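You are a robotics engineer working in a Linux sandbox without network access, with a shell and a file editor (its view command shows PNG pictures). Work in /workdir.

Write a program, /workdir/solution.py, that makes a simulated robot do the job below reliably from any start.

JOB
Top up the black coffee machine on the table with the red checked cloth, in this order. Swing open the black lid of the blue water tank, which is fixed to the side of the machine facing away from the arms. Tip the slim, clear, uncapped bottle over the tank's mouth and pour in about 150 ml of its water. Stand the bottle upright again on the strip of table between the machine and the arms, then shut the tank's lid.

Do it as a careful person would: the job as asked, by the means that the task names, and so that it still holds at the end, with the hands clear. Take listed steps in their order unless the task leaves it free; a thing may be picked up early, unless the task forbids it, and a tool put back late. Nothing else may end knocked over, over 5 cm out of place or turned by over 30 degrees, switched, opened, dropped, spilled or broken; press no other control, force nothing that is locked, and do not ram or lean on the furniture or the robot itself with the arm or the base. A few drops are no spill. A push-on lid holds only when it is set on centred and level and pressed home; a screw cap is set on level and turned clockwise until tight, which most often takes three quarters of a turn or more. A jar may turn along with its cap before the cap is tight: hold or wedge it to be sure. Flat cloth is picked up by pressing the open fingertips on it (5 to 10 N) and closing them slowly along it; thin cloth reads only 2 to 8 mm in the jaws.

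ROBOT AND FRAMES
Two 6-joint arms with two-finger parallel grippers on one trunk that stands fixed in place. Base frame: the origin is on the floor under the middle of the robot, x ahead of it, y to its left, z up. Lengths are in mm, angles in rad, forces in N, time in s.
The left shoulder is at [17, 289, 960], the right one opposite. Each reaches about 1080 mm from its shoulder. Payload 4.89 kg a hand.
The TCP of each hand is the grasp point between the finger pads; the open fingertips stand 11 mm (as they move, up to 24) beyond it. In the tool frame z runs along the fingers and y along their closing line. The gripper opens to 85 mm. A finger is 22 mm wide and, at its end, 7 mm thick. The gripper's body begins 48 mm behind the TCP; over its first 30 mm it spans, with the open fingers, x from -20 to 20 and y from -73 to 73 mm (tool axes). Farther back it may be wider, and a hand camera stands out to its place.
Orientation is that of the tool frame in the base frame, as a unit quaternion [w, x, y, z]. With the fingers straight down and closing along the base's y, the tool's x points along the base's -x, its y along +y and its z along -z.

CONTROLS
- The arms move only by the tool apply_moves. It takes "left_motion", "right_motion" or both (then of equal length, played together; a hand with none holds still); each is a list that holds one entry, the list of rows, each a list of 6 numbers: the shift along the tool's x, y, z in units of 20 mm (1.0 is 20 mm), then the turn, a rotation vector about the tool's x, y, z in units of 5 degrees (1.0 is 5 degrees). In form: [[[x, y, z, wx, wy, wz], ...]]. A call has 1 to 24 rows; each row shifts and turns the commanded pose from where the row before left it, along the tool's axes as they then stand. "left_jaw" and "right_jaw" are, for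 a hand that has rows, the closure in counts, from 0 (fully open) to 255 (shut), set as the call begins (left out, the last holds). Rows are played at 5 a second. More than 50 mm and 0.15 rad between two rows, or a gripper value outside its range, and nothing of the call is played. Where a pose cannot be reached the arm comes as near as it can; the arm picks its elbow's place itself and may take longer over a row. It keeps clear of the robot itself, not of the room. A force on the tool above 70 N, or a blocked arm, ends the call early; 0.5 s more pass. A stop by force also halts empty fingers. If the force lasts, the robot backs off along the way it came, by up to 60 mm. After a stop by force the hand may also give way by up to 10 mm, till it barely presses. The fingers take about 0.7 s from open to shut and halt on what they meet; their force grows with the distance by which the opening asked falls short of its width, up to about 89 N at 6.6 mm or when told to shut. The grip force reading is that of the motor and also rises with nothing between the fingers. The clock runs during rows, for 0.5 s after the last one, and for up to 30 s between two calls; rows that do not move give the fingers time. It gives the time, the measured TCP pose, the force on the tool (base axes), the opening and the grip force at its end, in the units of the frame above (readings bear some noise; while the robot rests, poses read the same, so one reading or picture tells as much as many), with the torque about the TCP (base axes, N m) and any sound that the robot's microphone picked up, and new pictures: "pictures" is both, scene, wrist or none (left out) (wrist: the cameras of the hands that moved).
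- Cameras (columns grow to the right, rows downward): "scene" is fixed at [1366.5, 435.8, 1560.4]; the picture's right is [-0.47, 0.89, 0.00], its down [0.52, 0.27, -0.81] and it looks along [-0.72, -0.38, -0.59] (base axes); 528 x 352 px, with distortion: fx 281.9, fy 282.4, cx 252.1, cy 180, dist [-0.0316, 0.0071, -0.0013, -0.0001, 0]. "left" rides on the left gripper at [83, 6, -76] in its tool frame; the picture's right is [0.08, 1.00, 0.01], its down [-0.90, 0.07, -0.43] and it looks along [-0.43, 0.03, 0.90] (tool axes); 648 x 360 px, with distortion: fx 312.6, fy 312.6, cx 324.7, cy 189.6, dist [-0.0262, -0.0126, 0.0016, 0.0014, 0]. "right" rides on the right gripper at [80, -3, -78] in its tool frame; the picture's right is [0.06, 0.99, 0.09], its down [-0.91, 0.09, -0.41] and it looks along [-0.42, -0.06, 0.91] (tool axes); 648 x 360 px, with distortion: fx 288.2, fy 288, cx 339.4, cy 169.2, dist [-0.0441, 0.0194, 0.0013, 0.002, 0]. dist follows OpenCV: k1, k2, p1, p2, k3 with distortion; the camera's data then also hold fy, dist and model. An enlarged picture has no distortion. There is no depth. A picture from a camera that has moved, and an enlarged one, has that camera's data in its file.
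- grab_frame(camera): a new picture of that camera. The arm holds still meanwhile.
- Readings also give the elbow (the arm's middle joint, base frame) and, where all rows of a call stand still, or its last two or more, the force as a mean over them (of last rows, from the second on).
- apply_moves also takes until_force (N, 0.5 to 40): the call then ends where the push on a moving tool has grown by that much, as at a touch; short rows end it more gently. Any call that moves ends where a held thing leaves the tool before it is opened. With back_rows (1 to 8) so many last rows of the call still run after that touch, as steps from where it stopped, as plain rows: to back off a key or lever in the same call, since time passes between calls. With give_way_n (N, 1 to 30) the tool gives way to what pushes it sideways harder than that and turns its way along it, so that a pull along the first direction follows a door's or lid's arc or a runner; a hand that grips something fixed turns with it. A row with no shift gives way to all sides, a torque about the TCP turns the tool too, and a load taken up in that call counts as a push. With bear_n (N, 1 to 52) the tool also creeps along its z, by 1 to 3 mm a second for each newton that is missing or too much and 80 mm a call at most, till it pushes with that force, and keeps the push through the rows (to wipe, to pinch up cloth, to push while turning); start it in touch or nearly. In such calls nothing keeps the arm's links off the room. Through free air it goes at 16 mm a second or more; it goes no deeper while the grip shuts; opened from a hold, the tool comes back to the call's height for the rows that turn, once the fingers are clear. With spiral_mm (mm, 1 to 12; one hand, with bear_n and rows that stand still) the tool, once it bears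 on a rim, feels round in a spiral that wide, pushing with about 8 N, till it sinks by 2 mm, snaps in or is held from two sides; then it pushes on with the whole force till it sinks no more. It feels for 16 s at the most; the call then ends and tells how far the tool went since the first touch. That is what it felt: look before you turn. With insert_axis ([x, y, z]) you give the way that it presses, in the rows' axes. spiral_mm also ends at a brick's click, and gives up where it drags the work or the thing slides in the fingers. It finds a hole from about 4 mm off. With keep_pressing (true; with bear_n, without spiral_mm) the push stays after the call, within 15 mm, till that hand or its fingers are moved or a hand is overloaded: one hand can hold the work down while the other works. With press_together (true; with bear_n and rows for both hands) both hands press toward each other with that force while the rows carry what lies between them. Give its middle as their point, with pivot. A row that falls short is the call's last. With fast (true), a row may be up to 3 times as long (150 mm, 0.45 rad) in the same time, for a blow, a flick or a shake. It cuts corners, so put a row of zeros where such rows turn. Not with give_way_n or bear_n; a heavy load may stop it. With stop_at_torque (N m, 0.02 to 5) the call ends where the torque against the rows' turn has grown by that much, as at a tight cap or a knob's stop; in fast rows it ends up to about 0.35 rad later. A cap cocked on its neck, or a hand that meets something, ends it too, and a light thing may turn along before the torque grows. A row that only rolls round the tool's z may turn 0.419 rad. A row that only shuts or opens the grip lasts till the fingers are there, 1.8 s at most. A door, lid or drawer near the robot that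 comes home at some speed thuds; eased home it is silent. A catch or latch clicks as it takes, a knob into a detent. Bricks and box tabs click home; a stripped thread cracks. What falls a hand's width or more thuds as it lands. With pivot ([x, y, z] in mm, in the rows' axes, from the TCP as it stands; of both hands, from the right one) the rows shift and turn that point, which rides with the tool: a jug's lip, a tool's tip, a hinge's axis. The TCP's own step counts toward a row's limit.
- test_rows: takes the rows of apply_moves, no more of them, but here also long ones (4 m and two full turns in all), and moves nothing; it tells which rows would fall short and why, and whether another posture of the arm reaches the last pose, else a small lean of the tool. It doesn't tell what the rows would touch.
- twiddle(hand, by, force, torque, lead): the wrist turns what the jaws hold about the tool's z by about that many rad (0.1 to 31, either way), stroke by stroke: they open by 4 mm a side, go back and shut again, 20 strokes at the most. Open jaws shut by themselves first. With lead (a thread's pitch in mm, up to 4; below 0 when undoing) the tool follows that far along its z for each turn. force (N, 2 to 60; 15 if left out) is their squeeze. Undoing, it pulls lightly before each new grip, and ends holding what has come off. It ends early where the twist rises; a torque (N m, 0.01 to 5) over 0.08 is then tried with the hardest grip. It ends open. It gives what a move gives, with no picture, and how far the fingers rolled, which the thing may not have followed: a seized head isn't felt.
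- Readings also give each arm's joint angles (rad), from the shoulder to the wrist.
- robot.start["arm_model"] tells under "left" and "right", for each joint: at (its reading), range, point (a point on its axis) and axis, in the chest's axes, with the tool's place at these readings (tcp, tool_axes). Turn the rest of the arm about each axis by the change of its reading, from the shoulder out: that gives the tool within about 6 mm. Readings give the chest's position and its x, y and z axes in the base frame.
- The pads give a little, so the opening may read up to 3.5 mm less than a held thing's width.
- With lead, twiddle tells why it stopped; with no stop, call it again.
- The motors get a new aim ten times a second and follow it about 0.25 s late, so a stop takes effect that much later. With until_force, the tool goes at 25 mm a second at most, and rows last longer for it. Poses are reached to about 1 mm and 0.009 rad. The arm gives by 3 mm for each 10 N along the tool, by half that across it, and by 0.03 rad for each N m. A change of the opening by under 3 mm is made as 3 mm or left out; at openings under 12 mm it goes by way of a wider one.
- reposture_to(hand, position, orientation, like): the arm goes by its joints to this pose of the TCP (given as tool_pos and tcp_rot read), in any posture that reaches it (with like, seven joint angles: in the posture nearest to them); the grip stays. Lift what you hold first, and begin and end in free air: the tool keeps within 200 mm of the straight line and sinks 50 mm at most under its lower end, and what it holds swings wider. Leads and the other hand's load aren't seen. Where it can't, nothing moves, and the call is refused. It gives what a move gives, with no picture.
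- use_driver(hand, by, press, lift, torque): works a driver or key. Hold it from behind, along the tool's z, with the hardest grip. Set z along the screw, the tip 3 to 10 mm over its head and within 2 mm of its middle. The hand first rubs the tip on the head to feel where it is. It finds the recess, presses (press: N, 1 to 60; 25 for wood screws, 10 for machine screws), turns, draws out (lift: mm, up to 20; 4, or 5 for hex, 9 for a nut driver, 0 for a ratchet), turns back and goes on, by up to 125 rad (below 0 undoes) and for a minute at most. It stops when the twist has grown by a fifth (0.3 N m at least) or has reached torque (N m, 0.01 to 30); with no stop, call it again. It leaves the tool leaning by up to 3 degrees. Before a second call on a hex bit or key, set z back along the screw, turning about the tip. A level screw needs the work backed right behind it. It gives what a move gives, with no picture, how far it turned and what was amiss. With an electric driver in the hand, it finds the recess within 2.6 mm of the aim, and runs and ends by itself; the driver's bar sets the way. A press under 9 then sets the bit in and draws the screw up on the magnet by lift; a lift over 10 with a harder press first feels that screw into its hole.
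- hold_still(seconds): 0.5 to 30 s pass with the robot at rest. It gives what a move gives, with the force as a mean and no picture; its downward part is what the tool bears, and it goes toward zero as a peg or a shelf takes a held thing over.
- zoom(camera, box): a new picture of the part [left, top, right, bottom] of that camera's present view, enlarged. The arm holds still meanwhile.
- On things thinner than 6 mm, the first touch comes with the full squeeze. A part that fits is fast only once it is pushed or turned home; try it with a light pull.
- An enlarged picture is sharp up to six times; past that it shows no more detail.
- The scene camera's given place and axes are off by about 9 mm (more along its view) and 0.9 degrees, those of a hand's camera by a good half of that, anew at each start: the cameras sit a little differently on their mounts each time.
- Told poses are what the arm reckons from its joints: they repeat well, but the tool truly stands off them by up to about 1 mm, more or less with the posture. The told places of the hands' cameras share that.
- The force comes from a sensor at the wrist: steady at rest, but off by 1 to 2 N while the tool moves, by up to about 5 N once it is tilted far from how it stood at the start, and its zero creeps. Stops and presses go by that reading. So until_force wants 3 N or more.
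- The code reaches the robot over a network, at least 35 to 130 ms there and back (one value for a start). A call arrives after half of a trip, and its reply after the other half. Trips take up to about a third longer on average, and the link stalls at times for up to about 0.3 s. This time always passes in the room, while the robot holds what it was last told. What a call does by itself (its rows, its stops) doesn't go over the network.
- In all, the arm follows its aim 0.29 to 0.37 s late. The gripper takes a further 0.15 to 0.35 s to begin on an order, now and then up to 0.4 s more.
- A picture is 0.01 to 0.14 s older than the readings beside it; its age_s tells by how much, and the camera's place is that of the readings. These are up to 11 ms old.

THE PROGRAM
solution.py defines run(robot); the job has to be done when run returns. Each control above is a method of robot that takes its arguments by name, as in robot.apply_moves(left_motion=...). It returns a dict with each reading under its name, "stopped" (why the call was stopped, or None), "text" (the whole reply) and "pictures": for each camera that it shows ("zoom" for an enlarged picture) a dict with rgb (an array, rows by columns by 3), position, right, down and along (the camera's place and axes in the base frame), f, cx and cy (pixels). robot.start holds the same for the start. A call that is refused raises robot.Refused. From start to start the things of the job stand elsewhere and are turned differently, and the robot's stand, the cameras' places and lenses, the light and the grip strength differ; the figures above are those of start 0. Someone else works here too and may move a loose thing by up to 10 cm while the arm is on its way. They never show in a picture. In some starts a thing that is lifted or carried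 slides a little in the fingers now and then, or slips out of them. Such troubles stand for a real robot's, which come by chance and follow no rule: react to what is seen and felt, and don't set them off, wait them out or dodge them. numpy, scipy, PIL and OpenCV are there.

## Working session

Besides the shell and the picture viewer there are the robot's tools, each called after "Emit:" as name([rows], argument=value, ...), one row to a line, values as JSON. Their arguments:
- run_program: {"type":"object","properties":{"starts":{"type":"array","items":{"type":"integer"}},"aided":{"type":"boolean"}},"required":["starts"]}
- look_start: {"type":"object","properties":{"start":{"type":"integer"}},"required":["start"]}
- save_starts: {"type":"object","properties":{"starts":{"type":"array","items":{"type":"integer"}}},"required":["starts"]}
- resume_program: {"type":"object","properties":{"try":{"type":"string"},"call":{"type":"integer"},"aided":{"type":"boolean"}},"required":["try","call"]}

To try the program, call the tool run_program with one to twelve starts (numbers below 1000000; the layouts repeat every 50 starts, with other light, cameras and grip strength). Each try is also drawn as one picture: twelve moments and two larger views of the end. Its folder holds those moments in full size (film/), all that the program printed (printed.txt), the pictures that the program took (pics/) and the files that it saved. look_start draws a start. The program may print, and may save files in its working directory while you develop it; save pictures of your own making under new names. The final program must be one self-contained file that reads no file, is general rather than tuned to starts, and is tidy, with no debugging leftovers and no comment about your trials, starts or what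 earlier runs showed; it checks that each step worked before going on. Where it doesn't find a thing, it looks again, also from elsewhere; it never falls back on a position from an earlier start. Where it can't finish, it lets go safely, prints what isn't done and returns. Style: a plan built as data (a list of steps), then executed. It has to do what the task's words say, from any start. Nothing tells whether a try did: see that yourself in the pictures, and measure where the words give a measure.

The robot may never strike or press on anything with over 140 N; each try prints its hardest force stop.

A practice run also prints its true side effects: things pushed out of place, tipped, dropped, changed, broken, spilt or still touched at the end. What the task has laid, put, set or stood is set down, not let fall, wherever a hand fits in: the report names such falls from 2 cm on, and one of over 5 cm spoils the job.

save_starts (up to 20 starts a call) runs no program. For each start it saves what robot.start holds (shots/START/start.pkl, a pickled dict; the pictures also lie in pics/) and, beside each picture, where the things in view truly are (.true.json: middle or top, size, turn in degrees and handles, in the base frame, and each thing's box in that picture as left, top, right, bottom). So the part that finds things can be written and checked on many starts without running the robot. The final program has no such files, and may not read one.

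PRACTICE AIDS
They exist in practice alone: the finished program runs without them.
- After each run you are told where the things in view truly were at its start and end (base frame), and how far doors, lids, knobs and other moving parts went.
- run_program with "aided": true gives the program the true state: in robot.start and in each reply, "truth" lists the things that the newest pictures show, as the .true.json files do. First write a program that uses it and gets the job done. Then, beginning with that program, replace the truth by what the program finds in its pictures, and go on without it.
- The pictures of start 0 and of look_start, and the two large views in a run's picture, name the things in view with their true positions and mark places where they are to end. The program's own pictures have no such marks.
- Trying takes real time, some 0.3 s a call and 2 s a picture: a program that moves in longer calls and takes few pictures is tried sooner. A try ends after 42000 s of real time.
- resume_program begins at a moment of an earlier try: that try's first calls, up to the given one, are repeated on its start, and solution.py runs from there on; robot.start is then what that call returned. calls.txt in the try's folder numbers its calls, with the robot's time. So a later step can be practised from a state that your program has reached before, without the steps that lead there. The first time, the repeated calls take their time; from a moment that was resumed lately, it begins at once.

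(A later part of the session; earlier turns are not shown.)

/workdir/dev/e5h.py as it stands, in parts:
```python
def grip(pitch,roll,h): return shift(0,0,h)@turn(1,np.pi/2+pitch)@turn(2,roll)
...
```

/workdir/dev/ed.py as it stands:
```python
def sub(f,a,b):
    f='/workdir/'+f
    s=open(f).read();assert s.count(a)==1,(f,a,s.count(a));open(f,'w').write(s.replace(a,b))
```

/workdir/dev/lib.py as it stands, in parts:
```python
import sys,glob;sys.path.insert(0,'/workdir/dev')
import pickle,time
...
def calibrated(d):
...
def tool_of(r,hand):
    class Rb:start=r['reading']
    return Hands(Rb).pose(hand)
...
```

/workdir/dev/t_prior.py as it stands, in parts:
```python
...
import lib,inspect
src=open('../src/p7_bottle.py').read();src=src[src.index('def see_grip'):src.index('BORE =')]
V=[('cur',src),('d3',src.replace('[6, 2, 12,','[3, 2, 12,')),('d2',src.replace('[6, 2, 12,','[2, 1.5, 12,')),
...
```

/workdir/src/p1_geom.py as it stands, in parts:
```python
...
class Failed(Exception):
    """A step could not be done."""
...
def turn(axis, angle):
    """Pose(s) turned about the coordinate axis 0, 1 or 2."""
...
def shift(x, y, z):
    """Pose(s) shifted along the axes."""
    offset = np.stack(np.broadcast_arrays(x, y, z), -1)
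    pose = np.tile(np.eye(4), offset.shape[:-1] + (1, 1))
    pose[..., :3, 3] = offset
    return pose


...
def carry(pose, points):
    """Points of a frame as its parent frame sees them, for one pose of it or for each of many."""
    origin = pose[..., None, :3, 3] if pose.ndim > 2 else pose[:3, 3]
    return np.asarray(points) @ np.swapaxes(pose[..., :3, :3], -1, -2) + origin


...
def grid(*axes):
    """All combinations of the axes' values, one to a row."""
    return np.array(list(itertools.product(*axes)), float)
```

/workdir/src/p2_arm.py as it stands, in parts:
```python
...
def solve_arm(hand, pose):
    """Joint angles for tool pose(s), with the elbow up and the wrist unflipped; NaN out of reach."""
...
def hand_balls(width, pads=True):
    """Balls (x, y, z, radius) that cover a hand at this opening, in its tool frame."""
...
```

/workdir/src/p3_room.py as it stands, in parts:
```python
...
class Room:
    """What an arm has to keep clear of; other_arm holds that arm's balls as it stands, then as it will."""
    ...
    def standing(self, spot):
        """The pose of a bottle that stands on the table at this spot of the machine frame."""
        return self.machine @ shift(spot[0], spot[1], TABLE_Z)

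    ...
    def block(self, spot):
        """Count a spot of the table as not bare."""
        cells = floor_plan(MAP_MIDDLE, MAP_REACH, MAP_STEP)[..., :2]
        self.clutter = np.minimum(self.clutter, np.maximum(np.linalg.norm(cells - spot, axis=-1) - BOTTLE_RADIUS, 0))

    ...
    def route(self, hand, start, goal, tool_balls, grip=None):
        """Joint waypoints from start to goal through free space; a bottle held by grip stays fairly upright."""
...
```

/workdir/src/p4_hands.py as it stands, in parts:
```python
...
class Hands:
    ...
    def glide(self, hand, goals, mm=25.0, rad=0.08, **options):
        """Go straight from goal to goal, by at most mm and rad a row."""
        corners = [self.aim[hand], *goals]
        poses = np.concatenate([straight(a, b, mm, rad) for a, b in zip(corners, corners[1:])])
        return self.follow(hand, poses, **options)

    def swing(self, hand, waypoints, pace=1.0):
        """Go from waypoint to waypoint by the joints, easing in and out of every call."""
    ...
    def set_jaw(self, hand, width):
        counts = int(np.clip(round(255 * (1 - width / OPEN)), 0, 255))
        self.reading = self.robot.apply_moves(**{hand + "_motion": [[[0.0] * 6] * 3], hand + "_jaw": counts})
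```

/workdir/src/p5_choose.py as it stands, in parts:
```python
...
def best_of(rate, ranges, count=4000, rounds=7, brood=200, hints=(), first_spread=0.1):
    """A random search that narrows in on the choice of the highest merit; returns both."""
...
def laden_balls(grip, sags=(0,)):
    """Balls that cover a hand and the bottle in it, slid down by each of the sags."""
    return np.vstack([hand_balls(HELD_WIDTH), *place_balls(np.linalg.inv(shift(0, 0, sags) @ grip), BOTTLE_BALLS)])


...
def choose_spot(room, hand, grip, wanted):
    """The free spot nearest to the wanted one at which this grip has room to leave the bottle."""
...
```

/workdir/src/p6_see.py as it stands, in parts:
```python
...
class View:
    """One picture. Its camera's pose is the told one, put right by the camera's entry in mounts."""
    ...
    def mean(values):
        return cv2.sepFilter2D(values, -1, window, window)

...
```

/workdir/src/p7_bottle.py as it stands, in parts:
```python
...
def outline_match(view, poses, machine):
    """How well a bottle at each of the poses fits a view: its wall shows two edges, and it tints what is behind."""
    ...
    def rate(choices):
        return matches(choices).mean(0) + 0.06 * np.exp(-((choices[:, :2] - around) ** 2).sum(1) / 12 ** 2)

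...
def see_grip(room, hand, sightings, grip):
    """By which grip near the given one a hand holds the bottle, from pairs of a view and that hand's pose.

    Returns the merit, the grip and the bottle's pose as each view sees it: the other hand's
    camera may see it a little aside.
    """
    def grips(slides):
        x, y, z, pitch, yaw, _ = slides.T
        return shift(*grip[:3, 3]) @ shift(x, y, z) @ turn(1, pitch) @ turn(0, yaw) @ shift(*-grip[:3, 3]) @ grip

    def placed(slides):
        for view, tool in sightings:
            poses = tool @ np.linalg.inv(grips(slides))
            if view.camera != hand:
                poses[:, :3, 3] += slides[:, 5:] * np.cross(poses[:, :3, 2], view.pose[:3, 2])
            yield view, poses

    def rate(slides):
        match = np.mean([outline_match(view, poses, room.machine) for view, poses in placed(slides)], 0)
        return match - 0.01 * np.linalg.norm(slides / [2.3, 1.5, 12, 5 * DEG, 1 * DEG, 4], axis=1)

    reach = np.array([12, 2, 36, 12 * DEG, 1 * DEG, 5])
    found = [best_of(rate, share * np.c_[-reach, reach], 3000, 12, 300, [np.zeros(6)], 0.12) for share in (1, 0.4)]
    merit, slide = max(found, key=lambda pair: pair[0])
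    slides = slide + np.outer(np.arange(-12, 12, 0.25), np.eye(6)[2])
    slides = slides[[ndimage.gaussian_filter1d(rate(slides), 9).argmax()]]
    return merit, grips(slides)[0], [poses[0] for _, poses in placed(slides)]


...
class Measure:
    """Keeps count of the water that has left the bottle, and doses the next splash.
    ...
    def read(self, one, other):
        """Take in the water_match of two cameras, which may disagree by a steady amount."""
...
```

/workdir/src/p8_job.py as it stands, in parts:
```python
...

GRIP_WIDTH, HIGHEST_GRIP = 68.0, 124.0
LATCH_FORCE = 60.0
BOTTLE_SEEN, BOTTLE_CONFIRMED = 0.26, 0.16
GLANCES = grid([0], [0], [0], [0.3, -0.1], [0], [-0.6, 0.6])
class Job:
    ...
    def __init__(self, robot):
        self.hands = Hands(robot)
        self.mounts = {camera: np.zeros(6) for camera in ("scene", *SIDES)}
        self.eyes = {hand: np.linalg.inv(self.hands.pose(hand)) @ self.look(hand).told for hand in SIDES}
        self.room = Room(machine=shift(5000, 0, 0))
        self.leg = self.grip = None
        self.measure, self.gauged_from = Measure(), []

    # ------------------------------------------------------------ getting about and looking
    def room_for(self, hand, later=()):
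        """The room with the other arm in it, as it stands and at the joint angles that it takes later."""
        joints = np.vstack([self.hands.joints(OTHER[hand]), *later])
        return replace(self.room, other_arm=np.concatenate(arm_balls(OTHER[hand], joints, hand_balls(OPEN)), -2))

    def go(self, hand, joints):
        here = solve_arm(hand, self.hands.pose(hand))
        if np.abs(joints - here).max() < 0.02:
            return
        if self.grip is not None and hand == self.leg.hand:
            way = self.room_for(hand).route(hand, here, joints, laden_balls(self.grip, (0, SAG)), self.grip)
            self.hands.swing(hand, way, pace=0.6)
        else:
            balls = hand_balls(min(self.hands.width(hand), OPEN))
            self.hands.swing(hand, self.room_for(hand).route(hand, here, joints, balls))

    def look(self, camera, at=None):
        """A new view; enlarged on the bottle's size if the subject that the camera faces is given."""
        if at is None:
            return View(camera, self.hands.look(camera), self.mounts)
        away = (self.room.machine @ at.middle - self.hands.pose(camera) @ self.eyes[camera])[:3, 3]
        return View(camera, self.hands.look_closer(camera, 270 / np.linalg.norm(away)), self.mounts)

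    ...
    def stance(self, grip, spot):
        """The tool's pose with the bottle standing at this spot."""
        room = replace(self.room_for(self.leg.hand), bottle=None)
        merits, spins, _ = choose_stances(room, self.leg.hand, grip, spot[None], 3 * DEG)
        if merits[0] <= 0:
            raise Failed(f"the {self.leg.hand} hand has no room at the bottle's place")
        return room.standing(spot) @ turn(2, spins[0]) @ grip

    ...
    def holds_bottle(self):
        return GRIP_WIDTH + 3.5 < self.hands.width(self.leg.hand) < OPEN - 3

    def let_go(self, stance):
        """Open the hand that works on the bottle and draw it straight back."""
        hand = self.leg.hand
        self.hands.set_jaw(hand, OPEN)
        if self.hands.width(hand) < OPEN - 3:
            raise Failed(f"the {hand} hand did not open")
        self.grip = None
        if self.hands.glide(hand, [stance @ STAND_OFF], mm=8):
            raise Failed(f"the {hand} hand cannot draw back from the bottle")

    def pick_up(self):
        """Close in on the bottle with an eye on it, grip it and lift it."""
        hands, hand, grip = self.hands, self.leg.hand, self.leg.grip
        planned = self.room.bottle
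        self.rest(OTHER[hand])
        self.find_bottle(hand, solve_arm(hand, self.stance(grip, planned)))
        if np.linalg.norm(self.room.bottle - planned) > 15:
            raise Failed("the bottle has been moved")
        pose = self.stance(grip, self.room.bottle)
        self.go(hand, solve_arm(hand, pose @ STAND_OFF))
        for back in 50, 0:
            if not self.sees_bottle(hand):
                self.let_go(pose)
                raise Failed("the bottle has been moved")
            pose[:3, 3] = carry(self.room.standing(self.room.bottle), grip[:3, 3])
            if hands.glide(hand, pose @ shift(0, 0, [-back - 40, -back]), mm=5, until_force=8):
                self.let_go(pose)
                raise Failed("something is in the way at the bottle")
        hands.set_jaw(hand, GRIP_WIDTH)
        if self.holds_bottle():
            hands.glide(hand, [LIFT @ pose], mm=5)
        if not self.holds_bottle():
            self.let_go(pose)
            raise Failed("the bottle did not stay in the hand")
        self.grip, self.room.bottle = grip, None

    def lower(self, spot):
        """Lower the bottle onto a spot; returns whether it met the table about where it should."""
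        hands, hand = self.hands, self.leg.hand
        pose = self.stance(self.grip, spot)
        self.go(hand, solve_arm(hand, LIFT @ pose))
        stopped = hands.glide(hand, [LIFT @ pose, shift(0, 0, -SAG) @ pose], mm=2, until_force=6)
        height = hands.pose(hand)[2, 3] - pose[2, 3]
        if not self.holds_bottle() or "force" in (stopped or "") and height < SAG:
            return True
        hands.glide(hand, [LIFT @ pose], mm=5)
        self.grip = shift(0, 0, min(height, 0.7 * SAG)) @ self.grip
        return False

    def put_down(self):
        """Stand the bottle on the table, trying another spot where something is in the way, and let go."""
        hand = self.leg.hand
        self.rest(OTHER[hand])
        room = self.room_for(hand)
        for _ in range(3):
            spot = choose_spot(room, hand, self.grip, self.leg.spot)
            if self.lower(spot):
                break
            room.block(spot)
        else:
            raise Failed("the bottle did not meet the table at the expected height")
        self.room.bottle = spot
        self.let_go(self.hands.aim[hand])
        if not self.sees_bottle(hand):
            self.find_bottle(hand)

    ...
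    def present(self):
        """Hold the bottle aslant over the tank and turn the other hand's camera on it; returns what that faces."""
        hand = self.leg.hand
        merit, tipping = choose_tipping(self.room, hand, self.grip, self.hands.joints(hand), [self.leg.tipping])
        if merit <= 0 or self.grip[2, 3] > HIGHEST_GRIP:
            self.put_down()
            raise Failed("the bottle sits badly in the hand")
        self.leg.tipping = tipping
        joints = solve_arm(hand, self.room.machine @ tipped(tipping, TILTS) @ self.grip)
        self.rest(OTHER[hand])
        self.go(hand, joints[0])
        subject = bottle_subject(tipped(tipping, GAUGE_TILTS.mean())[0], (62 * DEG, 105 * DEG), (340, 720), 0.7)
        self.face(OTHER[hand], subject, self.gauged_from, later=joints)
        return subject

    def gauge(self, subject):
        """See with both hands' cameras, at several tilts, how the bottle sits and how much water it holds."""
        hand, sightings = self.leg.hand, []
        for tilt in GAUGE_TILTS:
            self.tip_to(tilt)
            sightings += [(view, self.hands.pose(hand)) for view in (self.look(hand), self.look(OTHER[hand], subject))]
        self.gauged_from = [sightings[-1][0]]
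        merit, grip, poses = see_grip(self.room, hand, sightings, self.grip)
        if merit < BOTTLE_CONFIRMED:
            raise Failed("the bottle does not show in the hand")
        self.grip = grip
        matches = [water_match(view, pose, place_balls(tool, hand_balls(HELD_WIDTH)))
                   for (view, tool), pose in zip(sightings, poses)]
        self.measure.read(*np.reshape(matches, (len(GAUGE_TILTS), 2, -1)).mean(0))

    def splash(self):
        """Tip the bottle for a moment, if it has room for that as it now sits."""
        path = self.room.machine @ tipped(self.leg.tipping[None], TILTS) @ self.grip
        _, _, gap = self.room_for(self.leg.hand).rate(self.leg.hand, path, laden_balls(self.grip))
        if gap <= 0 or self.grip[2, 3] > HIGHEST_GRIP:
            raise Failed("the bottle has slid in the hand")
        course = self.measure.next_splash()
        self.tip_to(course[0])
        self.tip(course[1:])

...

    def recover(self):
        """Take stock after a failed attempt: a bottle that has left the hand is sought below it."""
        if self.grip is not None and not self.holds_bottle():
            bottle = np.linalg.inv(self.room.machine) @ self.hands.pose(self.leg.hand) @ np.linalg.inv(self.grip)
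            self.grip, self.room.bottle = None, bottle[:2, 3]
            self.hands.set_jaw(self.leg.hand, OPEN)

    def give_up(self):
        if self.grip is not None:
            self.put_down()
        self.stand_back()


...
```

```bash
cd /workdir; for d in runs/0[12]*_start*; do n=$(grep -c "left the\|did not meet\|slid\|badly\|did not stay" $d/printed.txt); [ $n -gt 0 ] && { echo $d; grep "left the\|did not meet\|slid\|badly\|did not stay" $d/printed.txt | cut -c1-150 | sed 's/^/    /'; }; done; ls -d runs/0[12]*_start* | sed 's/_start.*//' | uniq -c | tr '\n' ' '; grep -h "stop.*force" runs/02[05]_start*/log.txt | sed 's/.*in row \([0-9]*\).*/\1/' | tr '\n' ' '; cat runs/028_start625/printed.txt
```

```text
runs/017_start101
    19 grip 0.45 slide [ -7.41  -1.98 -15.89  -0.16  -6.43  -0.4 ] err [-18.11   1.5   -4.61  -2.16] first [ 0.78 -0.39 -4.6   3.53] 76.0
    32 grip 0.33 slide [-2.06  0.31 -1.8  -0.    0.01 -0.01] err [-4.66 -0.57 -0.38  0.05] first [-2.29 -0.27  0.97  0.04] 78.0
    38 grip 0.32 slide [-2.1   0.36 -1.74 -0.02  0.17 -0.06] err [-4.15 -0.71 -1.02  0.27] first [-1.75 -0.37  0.4   0.19] 78.0
    44 grip 0.33 slide [-2.17  0.12 -1.8  -0.02 -0.26 -0.06] err [-4.06  0.13 -0.66  0.23] first [-1.76  0.22  0.8   0.2 ] 78.0
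    50 grip 0.31 slide [-0.67 -0.25 -0.9  -0.09  1.14 -0.25] err [-3.3   0.01  0.07  0.54] first [-1.77 -0.35  0.45  0.16] 77.2
    51 grip 0.22 slide [-1.04  1.74 -1.98 -0.35 13.71 -0.74] err [-8.53 -1.29 -9.2  -7.65] first [-2.91  0.24 -7.74  3.9 ] 76.0
    Could not stand the bottle on the strip: the bottle did not meet the table at the expected height.
    52 grip 0.17 slide [ 38.25   0.89 -13.31  -0.37  17.57  -0.72] err [-6.4  0.2 31.2  4.1] first [-2.    0.88 -8.01 -5.69] 76.0
       stop 549.0 stopped in row 14 (left hand): the held thing left the tool; the commanded pose is now the measured one
    Could not stand the bottle on the strip: the bottle did not stay in the hand.
    66 grip 0.21 slide [ 0.88  1.59 -2.55  0.05  5.04 -0.17] err [-3.8   1.42 -2.74  0.89] first [-0.2  -0.13 -2.8   5.91] 76.0
runs/017_start103
    20 grip 0.44 slide [-1.24 -0.54 -0.42  0.05  0.31 -0.15] err [ 0.97 -0.11  0.31  0.26] first [ 1.01  0.46 -0.99  0.28] 78.9
    26 grip 0.44 slide [-1.11 -0.33 -0.48  0.08  0.24 -0.22] err [ 1.51 -0.21 -0.12  0.02] first [ 1.64  0.16 -1.31  0.14] 78.9
    32 grip 0.42 slide [-1.01 -0.69 -1.14 -0.   -0.46  0.01] err [ 1.43 -0.66  0.39  0.16] first [ 2.11  0.03 -0.96  0.33] 78.9
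    38 grip 0.44 slide [-1.11 -0.82 -1.75  0.02 -0.25 -0.06] err [-0.13 -0.69  0.29 -0.53] first [ 1.12  0.14 -1.33 -0.38] 78.9
    39 grip 0.43 slide [-1.07 -0.74 -1.85 -0.04 -0.47  0.1 ] err [ 2.62 -0.56 -0.45 -0.62] first [ 3.94  0.16 -2.1  -0.25] 77.1
runs/017_start105
    24 grip 0.27 slide [ 1.19  0.29 -3.55 -0.02 -2.04 -0.06] err [-3.98 -0.27  0.58  0.63] first [-1.75 -0.   -1.75  0.02] 79.2
    30 grip 0.26 slide [ 2.02  0.09 -2.23  0.06 -0.91  0.15] err [-2.19 -0.62  0.51  0.04] first [-1.06 -0.47 -2.14 -0.43] 79.2
    36 grip 0.27 slide [ 1.17 -0.03 -3.39 -0.01 -1.3  -0.06] err [-4.    0.15  0.25  0.29] first [-1.64  0.1  -1.99 -0.1 ] 79.2
    42 grip 0.27 slide [ 2.16  0.68 -2.65 -0.12 -1.45 -0.36] err [-2.24 -0.92  1.03  0.13] first [-0.96 -0.37 -1.89 -0.01] 79.2
    43 grip 0.38 slide [ -4.23   0.71 -21.22  -0.11 -15.36  -0.53] err [-17.36  -0.59   0.62 -11.76] first [-1.42 -0.08 -1.93  0.3 ] 79.2
    51 grip 0.24 slide [-0.5  -0.97 -2.15  0.12  2.34  0.48] err [-3.86  0.94 -0.85 -1.46] first [-0.77  0.16 -0.8   0.75] 78.8
runs/017_start106
    20 grip 0.43 slide [-0.3  -0.32  0.75 -0.02  0.25  0.05] err [-0.4  -0.77 -0.25 -0.03] first [-1.17 -0.47 -0.21 -0.08] 79.6
    26 grip 0.43 slide [-0.52 -0.18  1.06 -0.04  0.44  0.08] err [ 0.23 -0.29 -0.8   0.19] first [-0.89 -0.12 -0.82  0.09] 79.6
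    32 grip 0.42 slide [-0.64 -0.29  1.02 -0.01  0.15  0.01] err [ 0.06 -0.13 -0.13 -0.28] first [-1.12  0.15 -0.28 -0.33] 79.6
    38 grip 0.42 slide [-0.54 -0.42  0.28 -0.15  1.22  0.34] err [-1.04 -0.03 -0.12 -0.16] first [-1.35  0.34 -0.53 -0.3 ] 79.6
    39 grip 0.26 slide [-0.77  0.21  0.76 -0.17  1.88  0.38] err [0.4  0.14 0.38 0.16] first [-0.36 -0.13 -0.01 -0.14] 79.6
runs/017_start108
    20 grip 0.36 slide [-0.12  0.29  0.15 -0.04 -0.25 -0.12] err [-2.61 -0.23 -0.83 -0.06] first [-2.8   0.01 -0.68  0.02] 79.6
    26 grip 0.36 slide [-0.5   0.3   0.29 -0.02 -0.19 -0.05] err [-3.48 -0.85 -1.11  0.26] first [-3.67 -0.57 -0.56  0.27] 79.6
    32 grip 0.35 slide [ 0.06 -0.02  0.24  0.06 -0.17  0.16] err [-3.01  0.28 -0.78 -0.11] first [-3.32  0.32 -0.77 -0.31] 79.6
    38 grip 0.33 slide [ 0.03  0.08 -0.1   0.05 -0.49  0.15] err [-2.65 -0.05 -0.72 -0.02] first [-2.75  0.1  -0.81 -0.26] 79.6
    39 grip 0.25 slide [ 0.77 -0.7   2.03  0.18 -0.98  0.52] err [-0.25  0.11  0.08  0.21] first [-2.81 -0.37 -0.02  0.56] 79.6
runs/017_start110
    20 grip 0.42 slide [-4.22 -0.58  0.93  0.15  6.   -0.37] err [ 0.69 -0.95 -0.06  0.46] first [-0.77 -0.29 -3.64 -1.74] 76.0
    Could not pour 150 ml into the tank: the bottle has slid in the hand.
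    26 grip 0.42 slide [-3.1  -0.71  0.31 -0.04  4.16 -0.02] err [-0.22 -0.34 -0.42 -0.45] first [-1.04  0.37 -3.2  -2.38] 76.0
    32 grip 0.42 slide [-2.79 -0.75  0.81 -0.06  3.82  0.03] err [ 0.88 -0.58 -1.    0.07] first [-0.32  0.16 -3.23 -1.69] 76.0
    38 grip 0.42 slide [-3.17 -0.61  0.85 -0.06  3.8   0.02] err [ 0.72 -0.21 -1.53 -0.59] first [-0.62  0.39 -4.11 -2.33] 76.0
    44 grip 0.41 slide [-3.32 -0.58  0.69 -0.08  3.94  0.07] err [ 0.4  -0.61 -1.35  0.14] first [-0.83 -0.05 -4.15 -1.73] 76.0
    45 grip 0.34 slide [-3.49 -0.69  1.06 -0.21  4.68  0.33] err [ 0.6  -0.49 -0.56 -0.77] first [-0.95  0.13 -3.39 -3.95] 76.0
runs/017_start111
    20 grip 0.33 slide [-1.82  0.4  -0.25  0.02  3.89  0.05] err [-3.53 -0.67 -3.31 -0.54] first [-1.29 -0.25 -1.53  0.11] 79.2
    26 grip 0.30 slide [-2.23  1.91 -0.65  0.09  5.33  0.26] err [-4.41 -2.21 -3.67  0.05] first [-1.13 -0.2  -1.57  0.56] 79.2
    32 grip 0.31 slide [-2.63  1.33 -0.65  0.12  5.51  0.36] err [-4.77 -0.78 -4.55  0.22] first [-1.34  0.69 -2.05  0.56] 79.2
    38 grip 0.29 slide [0.9  0.82 0.81 0.12 2.32 0.4 ] err [-1.42 -0.47 -1.56  0.54] first [-1.66  0.5  -2.07  0.39] 79.2
    39 grip 0.17 slide [ 0.57  1.27 -0.14  0.1  -1.1   0.38] err [-0.85 -1.85 -0.73 -1.18] first [-1.31 -0.43 -1.33 -0.12] 79.2
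runs/017_start112
    20 grip 0.37 slide [-0.21  1.94  1.67 -0.3   2.22 -0.83] err [ 0.12 -2.38 -1.8  -0.99] first [-0.56 -0.77 -1.03 -0.03] 79.6
    26 grip 0.37 slide [-0.27  1.75  1.43 -0.29  1.88 -0.79] err [ 0.2  -2.16 -1.87 -0.91] first [-0.36 -0.72 -1.13 -0.04] 79.6
    32 grip 0.36 slide [-0.22  1.82  1.52 -0.25  1.41 -0.68] err [ 0.45 -2.49 -1.26 -0.84] first [-0.37 -0.94 -0.55 -0.11] 79.6
    38 grip 0.36 slide [-0.66  1.56  1.14 -0.27  1.93 -0.74] err [ 0.01 -2.36 -1.39 -0.77] first [-0.1  -1.11 -0.39  0.07] 79.6
    39 grip 0.21 slide [-1.12  0.79 -0.2  -0.11 -0.11 -0.25] err [-0.45 -0.47 -1.57  0.62] first [ 0.06  0.22 -0.58  0.61] 79.6
runs/017_start113
    15 grip 0.38 slide [-1.75  0.88  3.76  0.25 -0.04 -0.54] err [ 1.2   0.51 -1.81 -0.7 ] first [-2.96 -0.27 -1.81 -0.21] 79.5
    26 grip 0.24 slide [-0.99 -0.82 -0.01  0.09 -0.4  -0.19] err [-1.52 -0.48 -0.55  0.37] first [-1.99  0.38 -1.43  0.17] 78.3
    32 grip 0.23 slide [-1.63 -1.06  1.31  0.03  0.   -0.05] err [-0.91 -0.26 -1.39  0.08] first [-2.78  0.81 -2.32  0.02] 78.3
    38 grip 0.22 slide [-1.47 -0.94  1.55 -0.05  0.09  0.11] err [-0.88 -0.49 -1.09 -0.02] first [-2.89  0.43 -1.78  0.09] 78.3
    44 grip 0.23 slide [-1.72 -0.96  1.29 -0.06  0.33  0.13] err [-0.13 -0.38 -0.61 -0.67] first [-1.97  0.56 -1.64 -0.54] 78.3
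    45 grip 0.31 slide [-2.84 -1.63  3.69  0.25  0.11 -0.52] err [ 1.77 -1.22 -1.6  -0.18] first [-2.75  0.51 -2.61  0.38] 78.3
runs/017_start114
    20 grip 0.30 slide [-0.93 -1.98 -1.64  0.09  0.22 -0.26] err [-3.71 -1.05  1.09 -0.11] first [-2.43  0.97 -0.33  0.2 ] 79.2
    26 grip 0.29 slide [-1.17 -2.1  -0.58 -0.01  1.2   0.04] err [-3.14 -1.19  0.88  0.2 ] first [-2.81  0.9  -0.48  0.37] 79.2
    32 grip 0.27 slide [-1.16 -1.7  -1.59  0.07  0.2  -0.2 ] err [-3.99 -0.47  1.05 -0.12] first [-2.83  1.25 -0.57  0.12] 79.2
    38 grip 0.27 slide [-1.23 -1.98 -1.68  0.07  0.17 -0.18] err [-4.04 -0.79  1.33  0.01] first [-2.83  1.21 -0.39  0.23] 78.8
    39 grip 0.35 slide [-2.38 -0.89  1.66 -0.14  0.69  0.42] err [ 0.37 -0.21  1.94 -0.05] first [-1.88  0.62  0.2   0.48] 78.8
runs/017_start118
    20 grip 0.38 slide [-0.98 -0.62 -2.04  0.01 -1.04  0.03] err [-0.86  0.7  -0.07  0.21] first [0.93 0.09 0.45 0.12] 77.2
    26 grip 0.37 slide [-2.56  0.1  -3.49 -0.24  0.91 -0.93] err [-2.84  0.01 -0.86 -1.01] first [ 1.5  -0.27  0.83  0.01] 77.2
    32 grip 0.37 slide [-1.47 -0.58 -2.16 -0.19  1.61 -0.69] err [-1.58  0.71 -0.   -0.83] first [ 1.52 -0.16  0.91 -0.02] 77.2
    38 grip 0.37 slide [-1.14 -0.66 -1.88 -0.17  1.42 -0.61] err [-1.47 -0.01 -0.22 -0.52] first [ 1.18 -0.92  0.44  0.17] 77.2
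    39 grip 0.27 slide [-1.11 -1.45 -1.77 -0.22  0.43 -0.84] err [-0.85  1.13 -0.    0.9 ] first [ 1.3  -0.67  0.67  0.32] 77.2
runs/017_start125
    20 grip 0.41 slide [ 0.64 -0.48 -1.38 -0.09 -0.46  0.2 ] err [-3.32 -0.84 -0.03 -0.82] first [-1.86 -0.39 -0.01 -0.32] 79.5
       stop 339.1 stopped in row 12 (right hand): the held thing left the tool; the commanded pose is now the measured one
    Could not pick up the bottle: the bottle did not stay in the hand.
    35 grip 0.36 slide [ 1.36 -0.61  0.16 -0.08  1.98 -0.16] err [ 0.99  0.55 -0.39 -0.52] first [-0.04 -0.04 -1.56 -0.18] 76.8
    41 grip 0.33 slide [ 3.78 -0.98 -2.6  -0.03 -3.88 -0.07] err [ 0.79  0.07  0.11 -0.  ] first [ 2.35 -0.9  -4.29 -0.88] 76.0
    47 grip 0.36 slide [ 4.21 -0.79 -2.37 -0.08 -3.5  -0.15] err [ 1.1   0.38 -0.2  -0.11] first [ 2.23 -0.38 -4.91 -1.2 ] 76.0
    53 grip 0.35 slide [ 3.74 -0.71 -2.68 -0.1  -4.19 -0.21] err [0.66 0.3  0.56 0.16] first [ 2.34 -0.36 -3.82 -1.15] 76.0
    54 grip 0.17 slide [ 1.7   0.34 -7.04 -0.03 -6.59 -0.06] err [-5.17 -0.8   0.29 -1.44] first [ 1.84 -0.45 -4.1  -3.16] 76.0
    60 grip 0.45 slide [-0.06  1.39 -0.65  0.    0.19  0.  ] err [-2.59 -1.64  0.2  -0.16] first [-1.96 -0.25  0.2  -0.13] 79.5
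runs/019_start201
    Could not pick up the bottle: the bottle did not meet the table at the expected height.
runs/019_start207
    Could not pour 150 ml into the tank: the bottle has slid in the hand.
runs/019_start228
    Could not pour 150 ml into the tank: the bottle has slid in the hand.
runs/025_start413
    Could not pour 150 ml into the tank: the bottle has slid in the hand.
    Could not pour 150 ml into the tank: the bottle sits badly in the hand.
runs/028_start501
    Could not stand the bottle on the strip: the left arm did not get through: stopped in row 1 (left hand): the held thing left the tool; the commanded p
runs/028_start519
    Could not stand the bottle on the strip: the left arm did not get through: stopped in row 7 (left hand): the held thing left the tool; the commanded p
runs/028_start527
    Could not pour 150 ml into the tank: the right arm did not get through: stopped in row 8 (right hand): the held thing left the tool; the commanded pos
runs/028_start601
    Could not pick up the bottle: the left arm did not get through: stopped in row 1 (left hand): the held thing left the tool; the commanded pose is now 
runs/028_start625
    Could not stand the bottle on the strip: the bottle did not meet the table at the expected height.
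      1 runs/010       1 runs/011       1 runs/012       1 runs/013       1 runs/014       2 runs/015       2 runs/016      12 runs/017       1 runs/018      12 runs/019      12 runs/020       1 runs/021       1 runs/022       4 runs/023       1 runs/024      12 runs/025      10 runs/026      12 runs/028 6 10 17 7 7 16 7 4 8 16 8 17 4 8 6 10 16 9 4 7 6 7 16 7 4 9 8 9 16 7 17 11 8 7 9 4 5 16 8 17 7 5 6 4 17 14 8 16 6 16 6 6 9 9 15 8 Poured 150 ml.
Could not stand the bottle on the strip: the bottle did not meet the table at the expected height.
The job is done.
```

```bash
cd /workdir && sed -n 1,75p src/p6_see.py; grep -n "def hand_balls" -A22 src/p2_arm.py; cat dev/mock.py
```

```text
# ---------------------------------------------------------------- pictures

FAINT_EDGE, CHANCE_EDGES = 0.1, 0.1


class View:
    """One picture. Its camera's pose is the told one, put right by the camera's entry in mounts."""

    def __init__(self, camera, picture, mounts):
        self.camera, self.mounts = camera, mounts
        self.rgb = np.asarray(picture["rgb"], np.float32)
        axes = np.column_stack([picture["right"], picture["down"], picture["along"]])
        self.told = make_pose(picture["position"], Rotation.from_matrix(axes).as_matrix())
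        self.focus = np.array([picture["f"], picture.get("fy") or picture["f"]])
        self.centre = np.array([picture["cx"], picture["cy"]])
        self.dist = np.zeros(5) if picture.get("dist") is None else np.asarray(picture["dist"])
        self.redness = (self.rgb[..., 0] - self.rgb[..., 1]) / (self.rgb[..., 0] + self.rgb[..., 1] + 30)
        tone = cv2.GaussianBlur(np.sqrt(self.rgb + 10), (0, 0), 1.0)
        down, right = np.gradient(tone, axis=(0, 1))
        slope = right + 1j * down
        edges = -(slope ** 2).sum(-1) / ((np.abs(slope) ** 2).sum(-1) + FAINT_EDGE ** 2)
        self.edges = np.dstack([edges.real, edges.imag])

    @property
    def pose(self):
        return self.told @ twist(self.mounts[self.camera])

    def pixels(self, points):
        """Where points of the base frame appear; NaN if they lie behind or far beside the camera."""
        x, y, z = np.moveaxis(carry(np.linalg.inv(self.pose), points), -1, 0)
        z = np.where(z > 0.45 * np.hypot(x, y), z, np.nan)
        x, y = x / z, y / z
        k1, k2, p1, p2, k3 = self.dist
        r = x * x + y * y
        gain = 1 + r * (k1 + r * (k2 + r * k3))
        bent = [x * gain + 2 * p1 * x * y + p2 * (r + 2 * x * x), y * gain + 2 * p2 * x * y + p1 * (r + 2 * y * y)]
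        return np.stack(bent, -1) * self.focus + self.centre

    def along_edges(self, points, tangents):
        """For points of curves: near 1 where an edge of the picture runs along the curve, NaN out of view."""
        pixels = self.pixels(points)
        x, y = np.moveaxis(self.pixels(points + tangents) - pixels, -1, 0)
        edge_x, edge_y = np.moveaxis(sample(self.edges, pixels), -1, 0)
        strength = np.hypot(edge_x, edge_y) + 1e-9
        agreement = (edge_x * (x * x - y * y) + edge_y * 2 * x * y) / (strength * (x * x + y * y) + 1e-12)
        return strength * np.maximum(agreement, 0) ** 8


def sample(image, pixels):
    """The image's values at pixels, NaN outside it."""
    flat = np.nan_to_num(pixels, nan=-9).reshape(len(pixels), -1, 2).astype(np.float32)
    values = cv2.remap(image, flat, None, cv2.INTER_LINEAR, borderMode=cv2.BORDER_CONSTANT, borderValue=(np.nan,) * 4)
    return values.reshape(pixels.shape[:-1] + image.shape[2:])


# ---------------------------------------------------------------- finding the table and the machine

CHECK = np.array([39.5, 38.5])
CLOTH = shift(5.2, -124.6, TABLE_Z) @ np.diag([*CHECK, 1, 1])
CELL = 12
USUAL_TABLE = shift(600, 0, 720)
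ROUGH_DOUBT, FINE_DOUBT = 12.0, 6.5
MOUNT_DOUBT = np.array([4.0, 4.0, 6.0, 0.45 * DEG, 0.45 * DEG, 0.45 * DEG])


def floor_plan(frame, reach, step):
    """A square of points in a frame's x-y plane, indexed by x and y."""
    line = np.arange(-reach + step / 2, reach, step)
    return carry(frame, np.stack([*np.meshgrid(line, line, indexing="ij"), np.zeros((len(line),) * 2)], -1))


def read_checks(view, machine, reach=10):
    """For points of the table's plane (machine frame): the checks' two waves, and whether they show clean."""
65:def hand_balls(width, pads=True):
66-    """Balls (x, y, z, radius) that cover a hand at this opening, in its tool frame."""
67-    y = width / 2 + 8
68-    swing = np.arcsin((y - 13) / 57)
69-    z = 57 * np.cos(swing) - 77.5
70-    knuckle = np.array([31 + 32 * np.cos(0.6 - swing), 32 * np.sin(0.6 - swing) - 83.5])
71-    quarter = [[12, y, z - 1, 9], [5, y + 16, z - 5, 11], [12, y / 2 + 6, z / 2 - 39, 11]]
72-    if pads:
73-        quarter += [[6, y - 4, z + 40, 6.5], [6, y - 4, z + 22, 7]]
74-    half = np.vstack([quarter, np.multiply(quarter, [-1, 1, 1, 1]),
75-                      [[0, *knuckle, 15], [0, *(knuckle + [y + 16, z - 5]) / 2, 15], [0, 20, -86, 26]]])
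76-    middle = [[0, 0, -112, 42], [0, 0, -145, 42], [0, 0, -178, 42], [0, 0, -210, 42],
77-              [84, 0, -88, 25], [55, 0, -105, 16], [-42, 0, -82, 21], [-42, 0, -104, 21]]
78-    return np.vstack([half, half * [1, -1, 1, 1], middle])
79-
80-
81-def place_balls(frames, balls):
82-    centres = carry(frames, balls[:, :3])
83-    return np.concatenate([centres, np.broadcast_to(balls[:, 3:], centres.shape[:-1] + (1,))], -1)
84-
85-
86-def arm_balls(hand, joints, tool_balls):
87-    """Balls of the base frame that cover the upper arm, forearm, wrist and tool, and the first two's thick ends."""
"""Kinematic dry run of the whole plan; perception is replaced by the truth."""
from lib import *
import lib,io,contextlib
from t_pour import true_clutter
G=lib.__dict__
class Robot:
    class Refused(Exception):pass
    def __init__(s,layout,room):
        s.start=start_of(layout);s.r=dict(s.start);s.room=room;s.rows=0;s.low=1e9
        h=Hands(s);s.P={k:h.pose(k) for k in SIDES};s.mo={c:np.zeros(6) for c in('scene',*SIDES)}
        s.eye={k:np.linalg.inv(s.P[k])@View(k,s.start['pictures'][k],s.mo).told for k in SIDES}
    def reading(s,stopped=None,text=''):
        for k,P in s.P.items():
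            s.r[k+'_tool_pos']=P[:3,3];s.r[k+'_tcp_rot']=np.roll(Rotation.from_matrix(P[:3,:3]).as_quat(),1)
            s.r[k+'_joint angles']=np.insert(solve_arm(k,P),2,0);s.r[k+'_mean force']=[0,0,0]
        return dict(s.r,stopped=stopped,text=text)
    def hold_still(s,seconds):return s.reading()
    def test_rows(s,**k):return dict(text='')
    def grab_frame(s,camera):
        p=dict(s.start['pictures'][camera],rgb=np.zeros((8,8,3)))
        if camera in SIDES:
            C=s.P[camera]@s.eye[camera];p.update(right=C[:3,0],down=C[:3,1],along=C[:3,2],position=C[:3,3])
        return dict(pictures={camera:p,'zoom':p})
    def zoom(s,camera,box):return s.grab_frame(camera)
    def apply_moves(s,**k):
        hand='left' if 'left_motion' in k else 'right';F={};f=sys._getframe()
        while f:F[f.f_code.co_name]=f.f_locals;f=f.f_back
        if hand+'_jaw' in k:
            w=85*(1-k[hand+'_jaw']/255);s.r[hand+'_width']=78 if 60<w<75 else w
        for row in k[hand+'_motion'][0]:
            s.P[hand]=s.P[hand]@twist(np.array(row)*ROW_UNITS);s.rows+=1
            q=solve_arm(hand,s.P[hand]);assert joint_room(q)>-.03,('joints',list(F)[:6],q)
            if 'lower' in F and 'until_force' in k and s.P[hand][2,3]<=F['lower']['pose'][2,3]:
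                s.room.bottle=F['put_down']['spot'];return s.reading('force')
            if 'sweep' in F and k.get('until_force')==6 and np.linalg.norm((F['sweep']['stroke'].poses(s.room.machine,LID_OPEN)[0]-s.P[hand])[:3,3])<2:return s.reading('force')
        return s.reading(text='click' if 'work_latch' in F and F['work_latch']['end']<-2*DEG else '')
def dry(n):
    layout=n%50;room,T=true_room(layout);room.clutter=true_clutter(layout,room);rng=np.random.default_rng(n)
    if n>=50:
        room.machine=room.machine@MAP_MIDDLE@shift(*rng.uniform(-25,25,2),rng.uniform(-10,10))@turn(2,rng.uniform(-4,4)*DEG)@np.linalg.inv(MAP_MIDDLE)
        for _ in range(99):
            b=room.bottle+rng.uniform(-1,1,2)*(70 if n>=100 else 25)
            if on_table(b,42) and room.elbow_room(b)>45 and box_gap(np.r_[b,TABLE_Z+20,40][None],MACHINE_BOXES+[TANK_BOX])>10:room.bottle=b;break
    cells=floor_plan(MAP_MIDDLE,MAP_REACH,MAP_STEP);room.clutter=np.minimum(room.clutter,box_gap(np.pad(cells,((0,0),(0,0),(0,1)))[:,:,None],MACHINE_BOXES+[TANK_BOX]))
    rb=Robot(layout,room);log=[]
    G['RNG']=np.random.default_rng(n);G['spot_machine']=lambda v:room.machine;G['fit_machine']=lambda v,m,d=0:(m,0)
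    G['spot_bottle']=lambda r,v,a,k:(np.ones(len(v)),room.bottle.copy());G['map_clutter']=lambda *a:room.clutter.copy()
    def sg(r,hand,S,grip):
        P=[t@np.linalg.inv(grip) for v,t in S];e=(np.linalg.inv(P[3])@S[3][0].pose)[:3,3]
        log.append('watch b%.0f d%.0f down%.0f'%(np.arctan2(e[1],e[0])/DEG,np.linalg.norm(e-[0,0,97]),-np.arcsin(S[3][0].pose[2,2])/DEG));return 1,grip,P
    G['see_grip']=sg;G['water_match']=lambda v,p,h=():np.zeros(3)
    def rd(s,a,b):s.poured=150*(len(s.evidence)-1);s.left=250-s.poured
    Measure.read=rd
    def legs(r,with_pour):
        L=OLD['choose_legs'](r,with_pour);log.append(' '.join('%s%d/%d%s%s%s'%(l.hand[0],l.grip[2,3],round(np.arcsin(-l.grip[2,2])/DEG),'u' if l.grip[2,0]>0 else 'd','*'*(l.tipping is not None),l.spot.round()) for l in L));return L
    def st(r,h,side):
        k=OLD['choose_stroke'](r,h,side);log.append('%.2f'%k.merit);return k
    def ct(r,h,g,near,hints=()):
        k=OLD['choose_tipping'](r,h,g,near,hints)
        if hints:log.append('tip %.2f'%k[0])
        return k
    G.update(choose_legs=legs,choose_stroke=st,choose_tipping=ct)
    out=io.StringIO();t=time.time()
    with contextlib.redirect_stdout(out):
        try:run(rb)
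        except AssertionError as e:print('ASSERT',e)
    print(n,'%.0fs'%(time.time()-t),rb.rows,' '.join(dict.fromkeys(log)),'|',out.getvalue().replace('\n',' ').replace('Poured 150 ml. ','').replace('The job is done.','ok'),flush=True)
OLD=dict(G)
if __name__=='__main__':
    for n in map(int,sys.argv[1:]):dry(n)
```

```bash
cd /workdir && cat dev/ed.py && cat > /tmp/e1.py <<'EOF'
import sys;sys.path.insert(0,'/workdir/dev')
from ed import sub
J='src/p8_job.py'
sub(J,'''GRIP_WIDTH, HIGHEST_GRIP = 68.0, 124.0
''','''GRIP_WIDTH, HIGHEST_GRIP = 68.0, 124.0
SAME_HEIGHT = 6.0
''')
sub(J,'''        self.measure, self.gauged_from = Measure(), []
''','''        self.measure, self.gauged_from, self.times_unseen = Measure(), [], 0
''')
sub(J,'''            way = self.room_for(hand).route(hand, here, joints, laden_balls(self.grip, (0, SAG)), self.grip)
            self.hands.swing(hand, way, pace=0.6)
''','''            balls = laden_balls(self.grip, (0, max(HIGHEST_GRIP - self.grip[2, 3], SAG)))
            self.hands.swing(hand, self.room_for(hand).route(hand, here, joints, balls, self.grip), pace=0.6)
''')
sub(J,'''    def let_go(self, stance):
        """Open the hand that works on the bottle and draw it straight back."""
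''','''    def let_go(self, retreat):
        """Open the hand that works on the bottle and draw it straight to a pose clear of it."""
''')
sub(J,'''        if self.hands.glide(hand, [stance @ STAND_OFF], mm=8):''','''        if self.hands.glide(hand, [retreat], mm=8):''')
sub(J,'''                self.let_go(pose)
                raise Failed("the bottle has been moved")''','''                self.let_go(pose @ STAND_OFF)
                raise Failed("the bottle has been moved")''')
sub(J,'''                self.let_go(pose)
                raise Failed("something is in the way at the bottle")
        hands.set_jaw(hand, GRIP_WIDTH)
''','''                self.let_go(pose @ STAND_OFF)
                raise Failed("something is in the way at the bottle")
        hands.set_jaw(hand, GRIP_WIDTH)
        self.grip, self.room.bottle, self.times_unseen = grip, None, 0
''')
sub(J,'''            self.let_go(pose)
            raise Failed("the bottle did not stay in the hand")
        self.grip, self.room.bottle = grip, None
''','''            raise Failed("the bottle did not stay in the hand")
''')
s=open(J).read();a=s.index('    def lower(self, spot):');b=s.index('    def put_down(self):')
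s=s[:a]+'''    def feel_down(self, pose):
        """Lower the bottle till it bears; returns how far above the pose that is, or None if nothing is met.

        A touch at an unexpected height counts only once it is felt there again.
        """
        hands, hand, expected = self.hands, self.leg.hand, 0.0
        for _ in range(4):
            stopped = hands.glide(hand, [shift(0, 0, -SAG) @ pose], mm=2, until_force=6)
            height = hands.pose(hand)[2, 3] - pose[2, 3]
            if "force" not in (stopped or "") or not self.holds_bottle():
                break
            if abs(height - expected) < SAME_HEIGHT:
                return height
            expected = height
        return None

    def is_perched(self, spot, height):
        """Whether the held bottle is seen to stand on something this high, rather than to have slid down so far."""
        if height < 2 * SAME_HEIGHT:
            return False
        view = self.look(self.leg.hand)
        poses = self.room.standing((spot + grid(*[np.arange(-6.0, 7)] * 2)).T)[:, None] @ turn(2, [0, FACET / 2])
        raised, level = (outline_match(view, shift(0, 0, up) @ poses.reshape(-1, 4, 4), self.room.machine).max()
                         for up in (min(height, CLUTTER_HEIGHT), 0))
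        return raised > level + BOTTLE_CONFIRMED / 2

    def lower(self, spot):
        """Lower the bottle onto a spot; returns whether it came to stand on the table."""
        hand = self.leg.hand
        pose = self.stance(self.grip, spot)
        self.go(hand, solve_arm(hand, LIFT @ pose))
        self.hands.glide(hand, [LIFT @ pose], mm=5)
        height = self.feel_down(pose) if self.holds_bottle() else None
        if not self.holds_bottle():
            raise Failed("the bottle did not stay in the hand")
        if height is not None and not self.is_perched(spot, height):
            return True
        self.hands.glide(hand, [LIFT @ pose], mm=5)
        if height is None:
            self.grip = shift(0, 0, -SAG) @ self.grip
        else:
            self.room.block(spot)
        return False

'''+s[b:];open(J,'w').write(s)
sub(J,'''        room = self.room_for(hand)
        for _ in range(3):
            spot = choose_spot(room, hand, self.grip, self.leg.spot)
            if self.lower(spot):
                break
            room.block(spot)
        else:
            raise Failed("the bottle did not meet the table at the expected height")
        self.room.bottle = spot
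        self.let_go(self.hands.aim[hand])
''','''        for _ in range(3):
            spot = choose_spot(self.room_for(hand), hand, self.grip, self.leg.spot)
            if self.lower(spot):
                break
        else:
            raise Failed("the bottle did not come to stand on the table")
        self.room.bottle = spot
        self.let_go(self.hands.aim[hand] @ STAND_OFF)
''')
sub(J,'''        if merit <= 0 or self.grip[2, 3] > HIGHEST_GRIP:
            self.put_down()''','''        if merit <= 0 or self.grip[2, 3] > HIGHEST_GRIP or self.times_unseen > 1:
            self.put_down()''')
sub(J,'''        if merit < BOTTLE_CONFIRMED:
            raise Failed("the bottle does not show in the hand")
        self.grip = grip
''','''        if merit < BOTTLE_CONFIRMED:
            self.times_unseen += 1
            raise Failed("the bottle does not show in the hand")
        self.grip, self.times_unseen = grip, 0
        if grip[2, 3] > HIGHEST_GRIP:
            raise Failed("the bottle has slid in the hand")
''')
sub(J,'''        if gap <= 0 or self.grip[2, 3] > HIGHEST_GRIP:
            raise Failed("the bottle has slid in the hand")''','''        if gap <= 0:
            raise Failed("the bottle has no room to be tipped as it sits")''')
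s=open(J).read();a=s.index('    def recover(self):');b=s.index('    def give_up(self):')
s=s[:a]+'''    def recover(self):
        """Take stock after a failed attempt: a bottle that has left the hand is given room and sought below it."""
        if self.grip is not None and not self.holds_bottle():
            hand = self.leg.hand
            pose = self.hands.aim[hand] = self.hands.pose(hand)
            self.room.bottle = (np.linalg.inv(self.room.machine) @ pose @ np.linalg.inv(self.grip))[:2, 3]
            retreats = np.array([pose @ STAND_OFF, LIFT @ pose @ STAND_OFF, LIFT @ pose])
            _, _, gap = self.room_for(hand).rate(hand, retreats[:, None], hand_balls(OPEN))
            self.let_go(retreats[gap.argmax()] if gap.max() > 0 else pose)

'''+s[b:];open(J,'w').write(s)
EOF
python /tmp/e1.py && cat > dev/t_wide.py <<'EOF'
"""see_grip on recorded gauge sets: with the grip as planned, and with a prior that is far off."""
from lib import *
out=[]
for d in sys.argv[2:]:
    R,m,mo=calibrated(d);G=[r for r in R if r['tag']=='gauge']
    for k in sorted({0,len(G)-6}) if G else []:
        rs=G[k:k+6];hand=rs[0]['hand'];S=[(View(r['camera'],r['picture'],mo),tool_of(r,hand)) for r in rs];b=rs[-1]['truth']['soda bottle'];g0=rs[0]['grip']
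        def err(g):
            B=S[-1][1]@np.linalg.inv(g);return np.r_[carry(np.linalg.inv(B),b['centre'])[[0,2]]-[0,97.5],b['tilt']-np.arccos(min(1,B[2,2]))/DEG]
        t=time.time();me,g,P=see_grip(Room(m),hand,S,g0);t=time.time()-t
        me2,g2,P=see_grip(Room(m),hand,S,shift(0,0,-RNG.uniform(30,60))@g0@turn(1,RNG.normal()*5*DEG))
        out.append([me,*err(g),me2,*err(g2),t])
        if abs(err(g)[1])>4 or abs(err(g2)[1])>5 or min(me,me2)<.2:print(d,k,'%.2f'%me,err(g),'| %.2f'%me2,err(g2),flush=True)
out=np.array(out);np.save(sys.argv[1],out);print(len(out),'rms',np.sqrt((out**2).mean(0)))
EOF
python - <<'EOF'
import sys;sys.path.insert(0,'/workdir/dev')
from ed import sub
B='src/p7_bottle.py'
sub(B,'''    reach = np.array([12, 2, 36, 12 * DEG, 1 * DEG, 5])
    found = [best_of(rate, share * np.c_[-reach, reach], 3000, 12, 300, [np.zeros(6)], 0.12) for share in (1, 0.4)]
''','''    near = np.outer([12, 2, 36, 12 * DEG, 1 * DEG, 5], [-1, 1])
    far = np.vstack([near[:2], [(20, 75), (-25 * DEG, 25 * DEG)], near[4:]])
    found = [best_of(rate, ranges, 3000, 12, 300, [ranges.mean(1)], 0.12) for ranges in (0.4 * near, near, far)]
''')
EOF
cd dev; export OMP_NUM_THREADS=1 OPENBLAS_NUM_THREADS=1; (python t_wide.py /tmp/w1.npy $(cd ../runs; ls -d 025_start*) > /tmp/w1.txt 2>&1 & python t_wide.py /tmp/w2.npy $(cd ../runs; ls -d 020_start*) > /tmp/w2.txt 2>&1; wait); cat /tmp/w1.txt /tmp/w2.txt
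```

```text
def sub(f,a,b):
    f='/workdir/'+f
    s=open(f).read();assert s.count(a)==1,(f,a,s.count(a));open(f,'w').write(s.replace(a,b))
025_start413 0 0.35 [ 1.04 -1.79 -0.38] | 0.17 [ -0.2  -15.53   1.32]
025_start423 18 0.35 [-9.48 -4.25  0.16] | 0.32 [-9.45 -4.49 -0.02]
24 rms [0.35 2.82 1.44 0.55 0.32 3.53 3.63 0.56 6.09]
020_start319 12 0.20 [-1.12  0.34 -0.04] | 0.18 [-1.15 -0.09  0.27]
24 rms [0.33 1.47 1.63 0.58 0.3  1.43 1.82 0.63 6.11]
```

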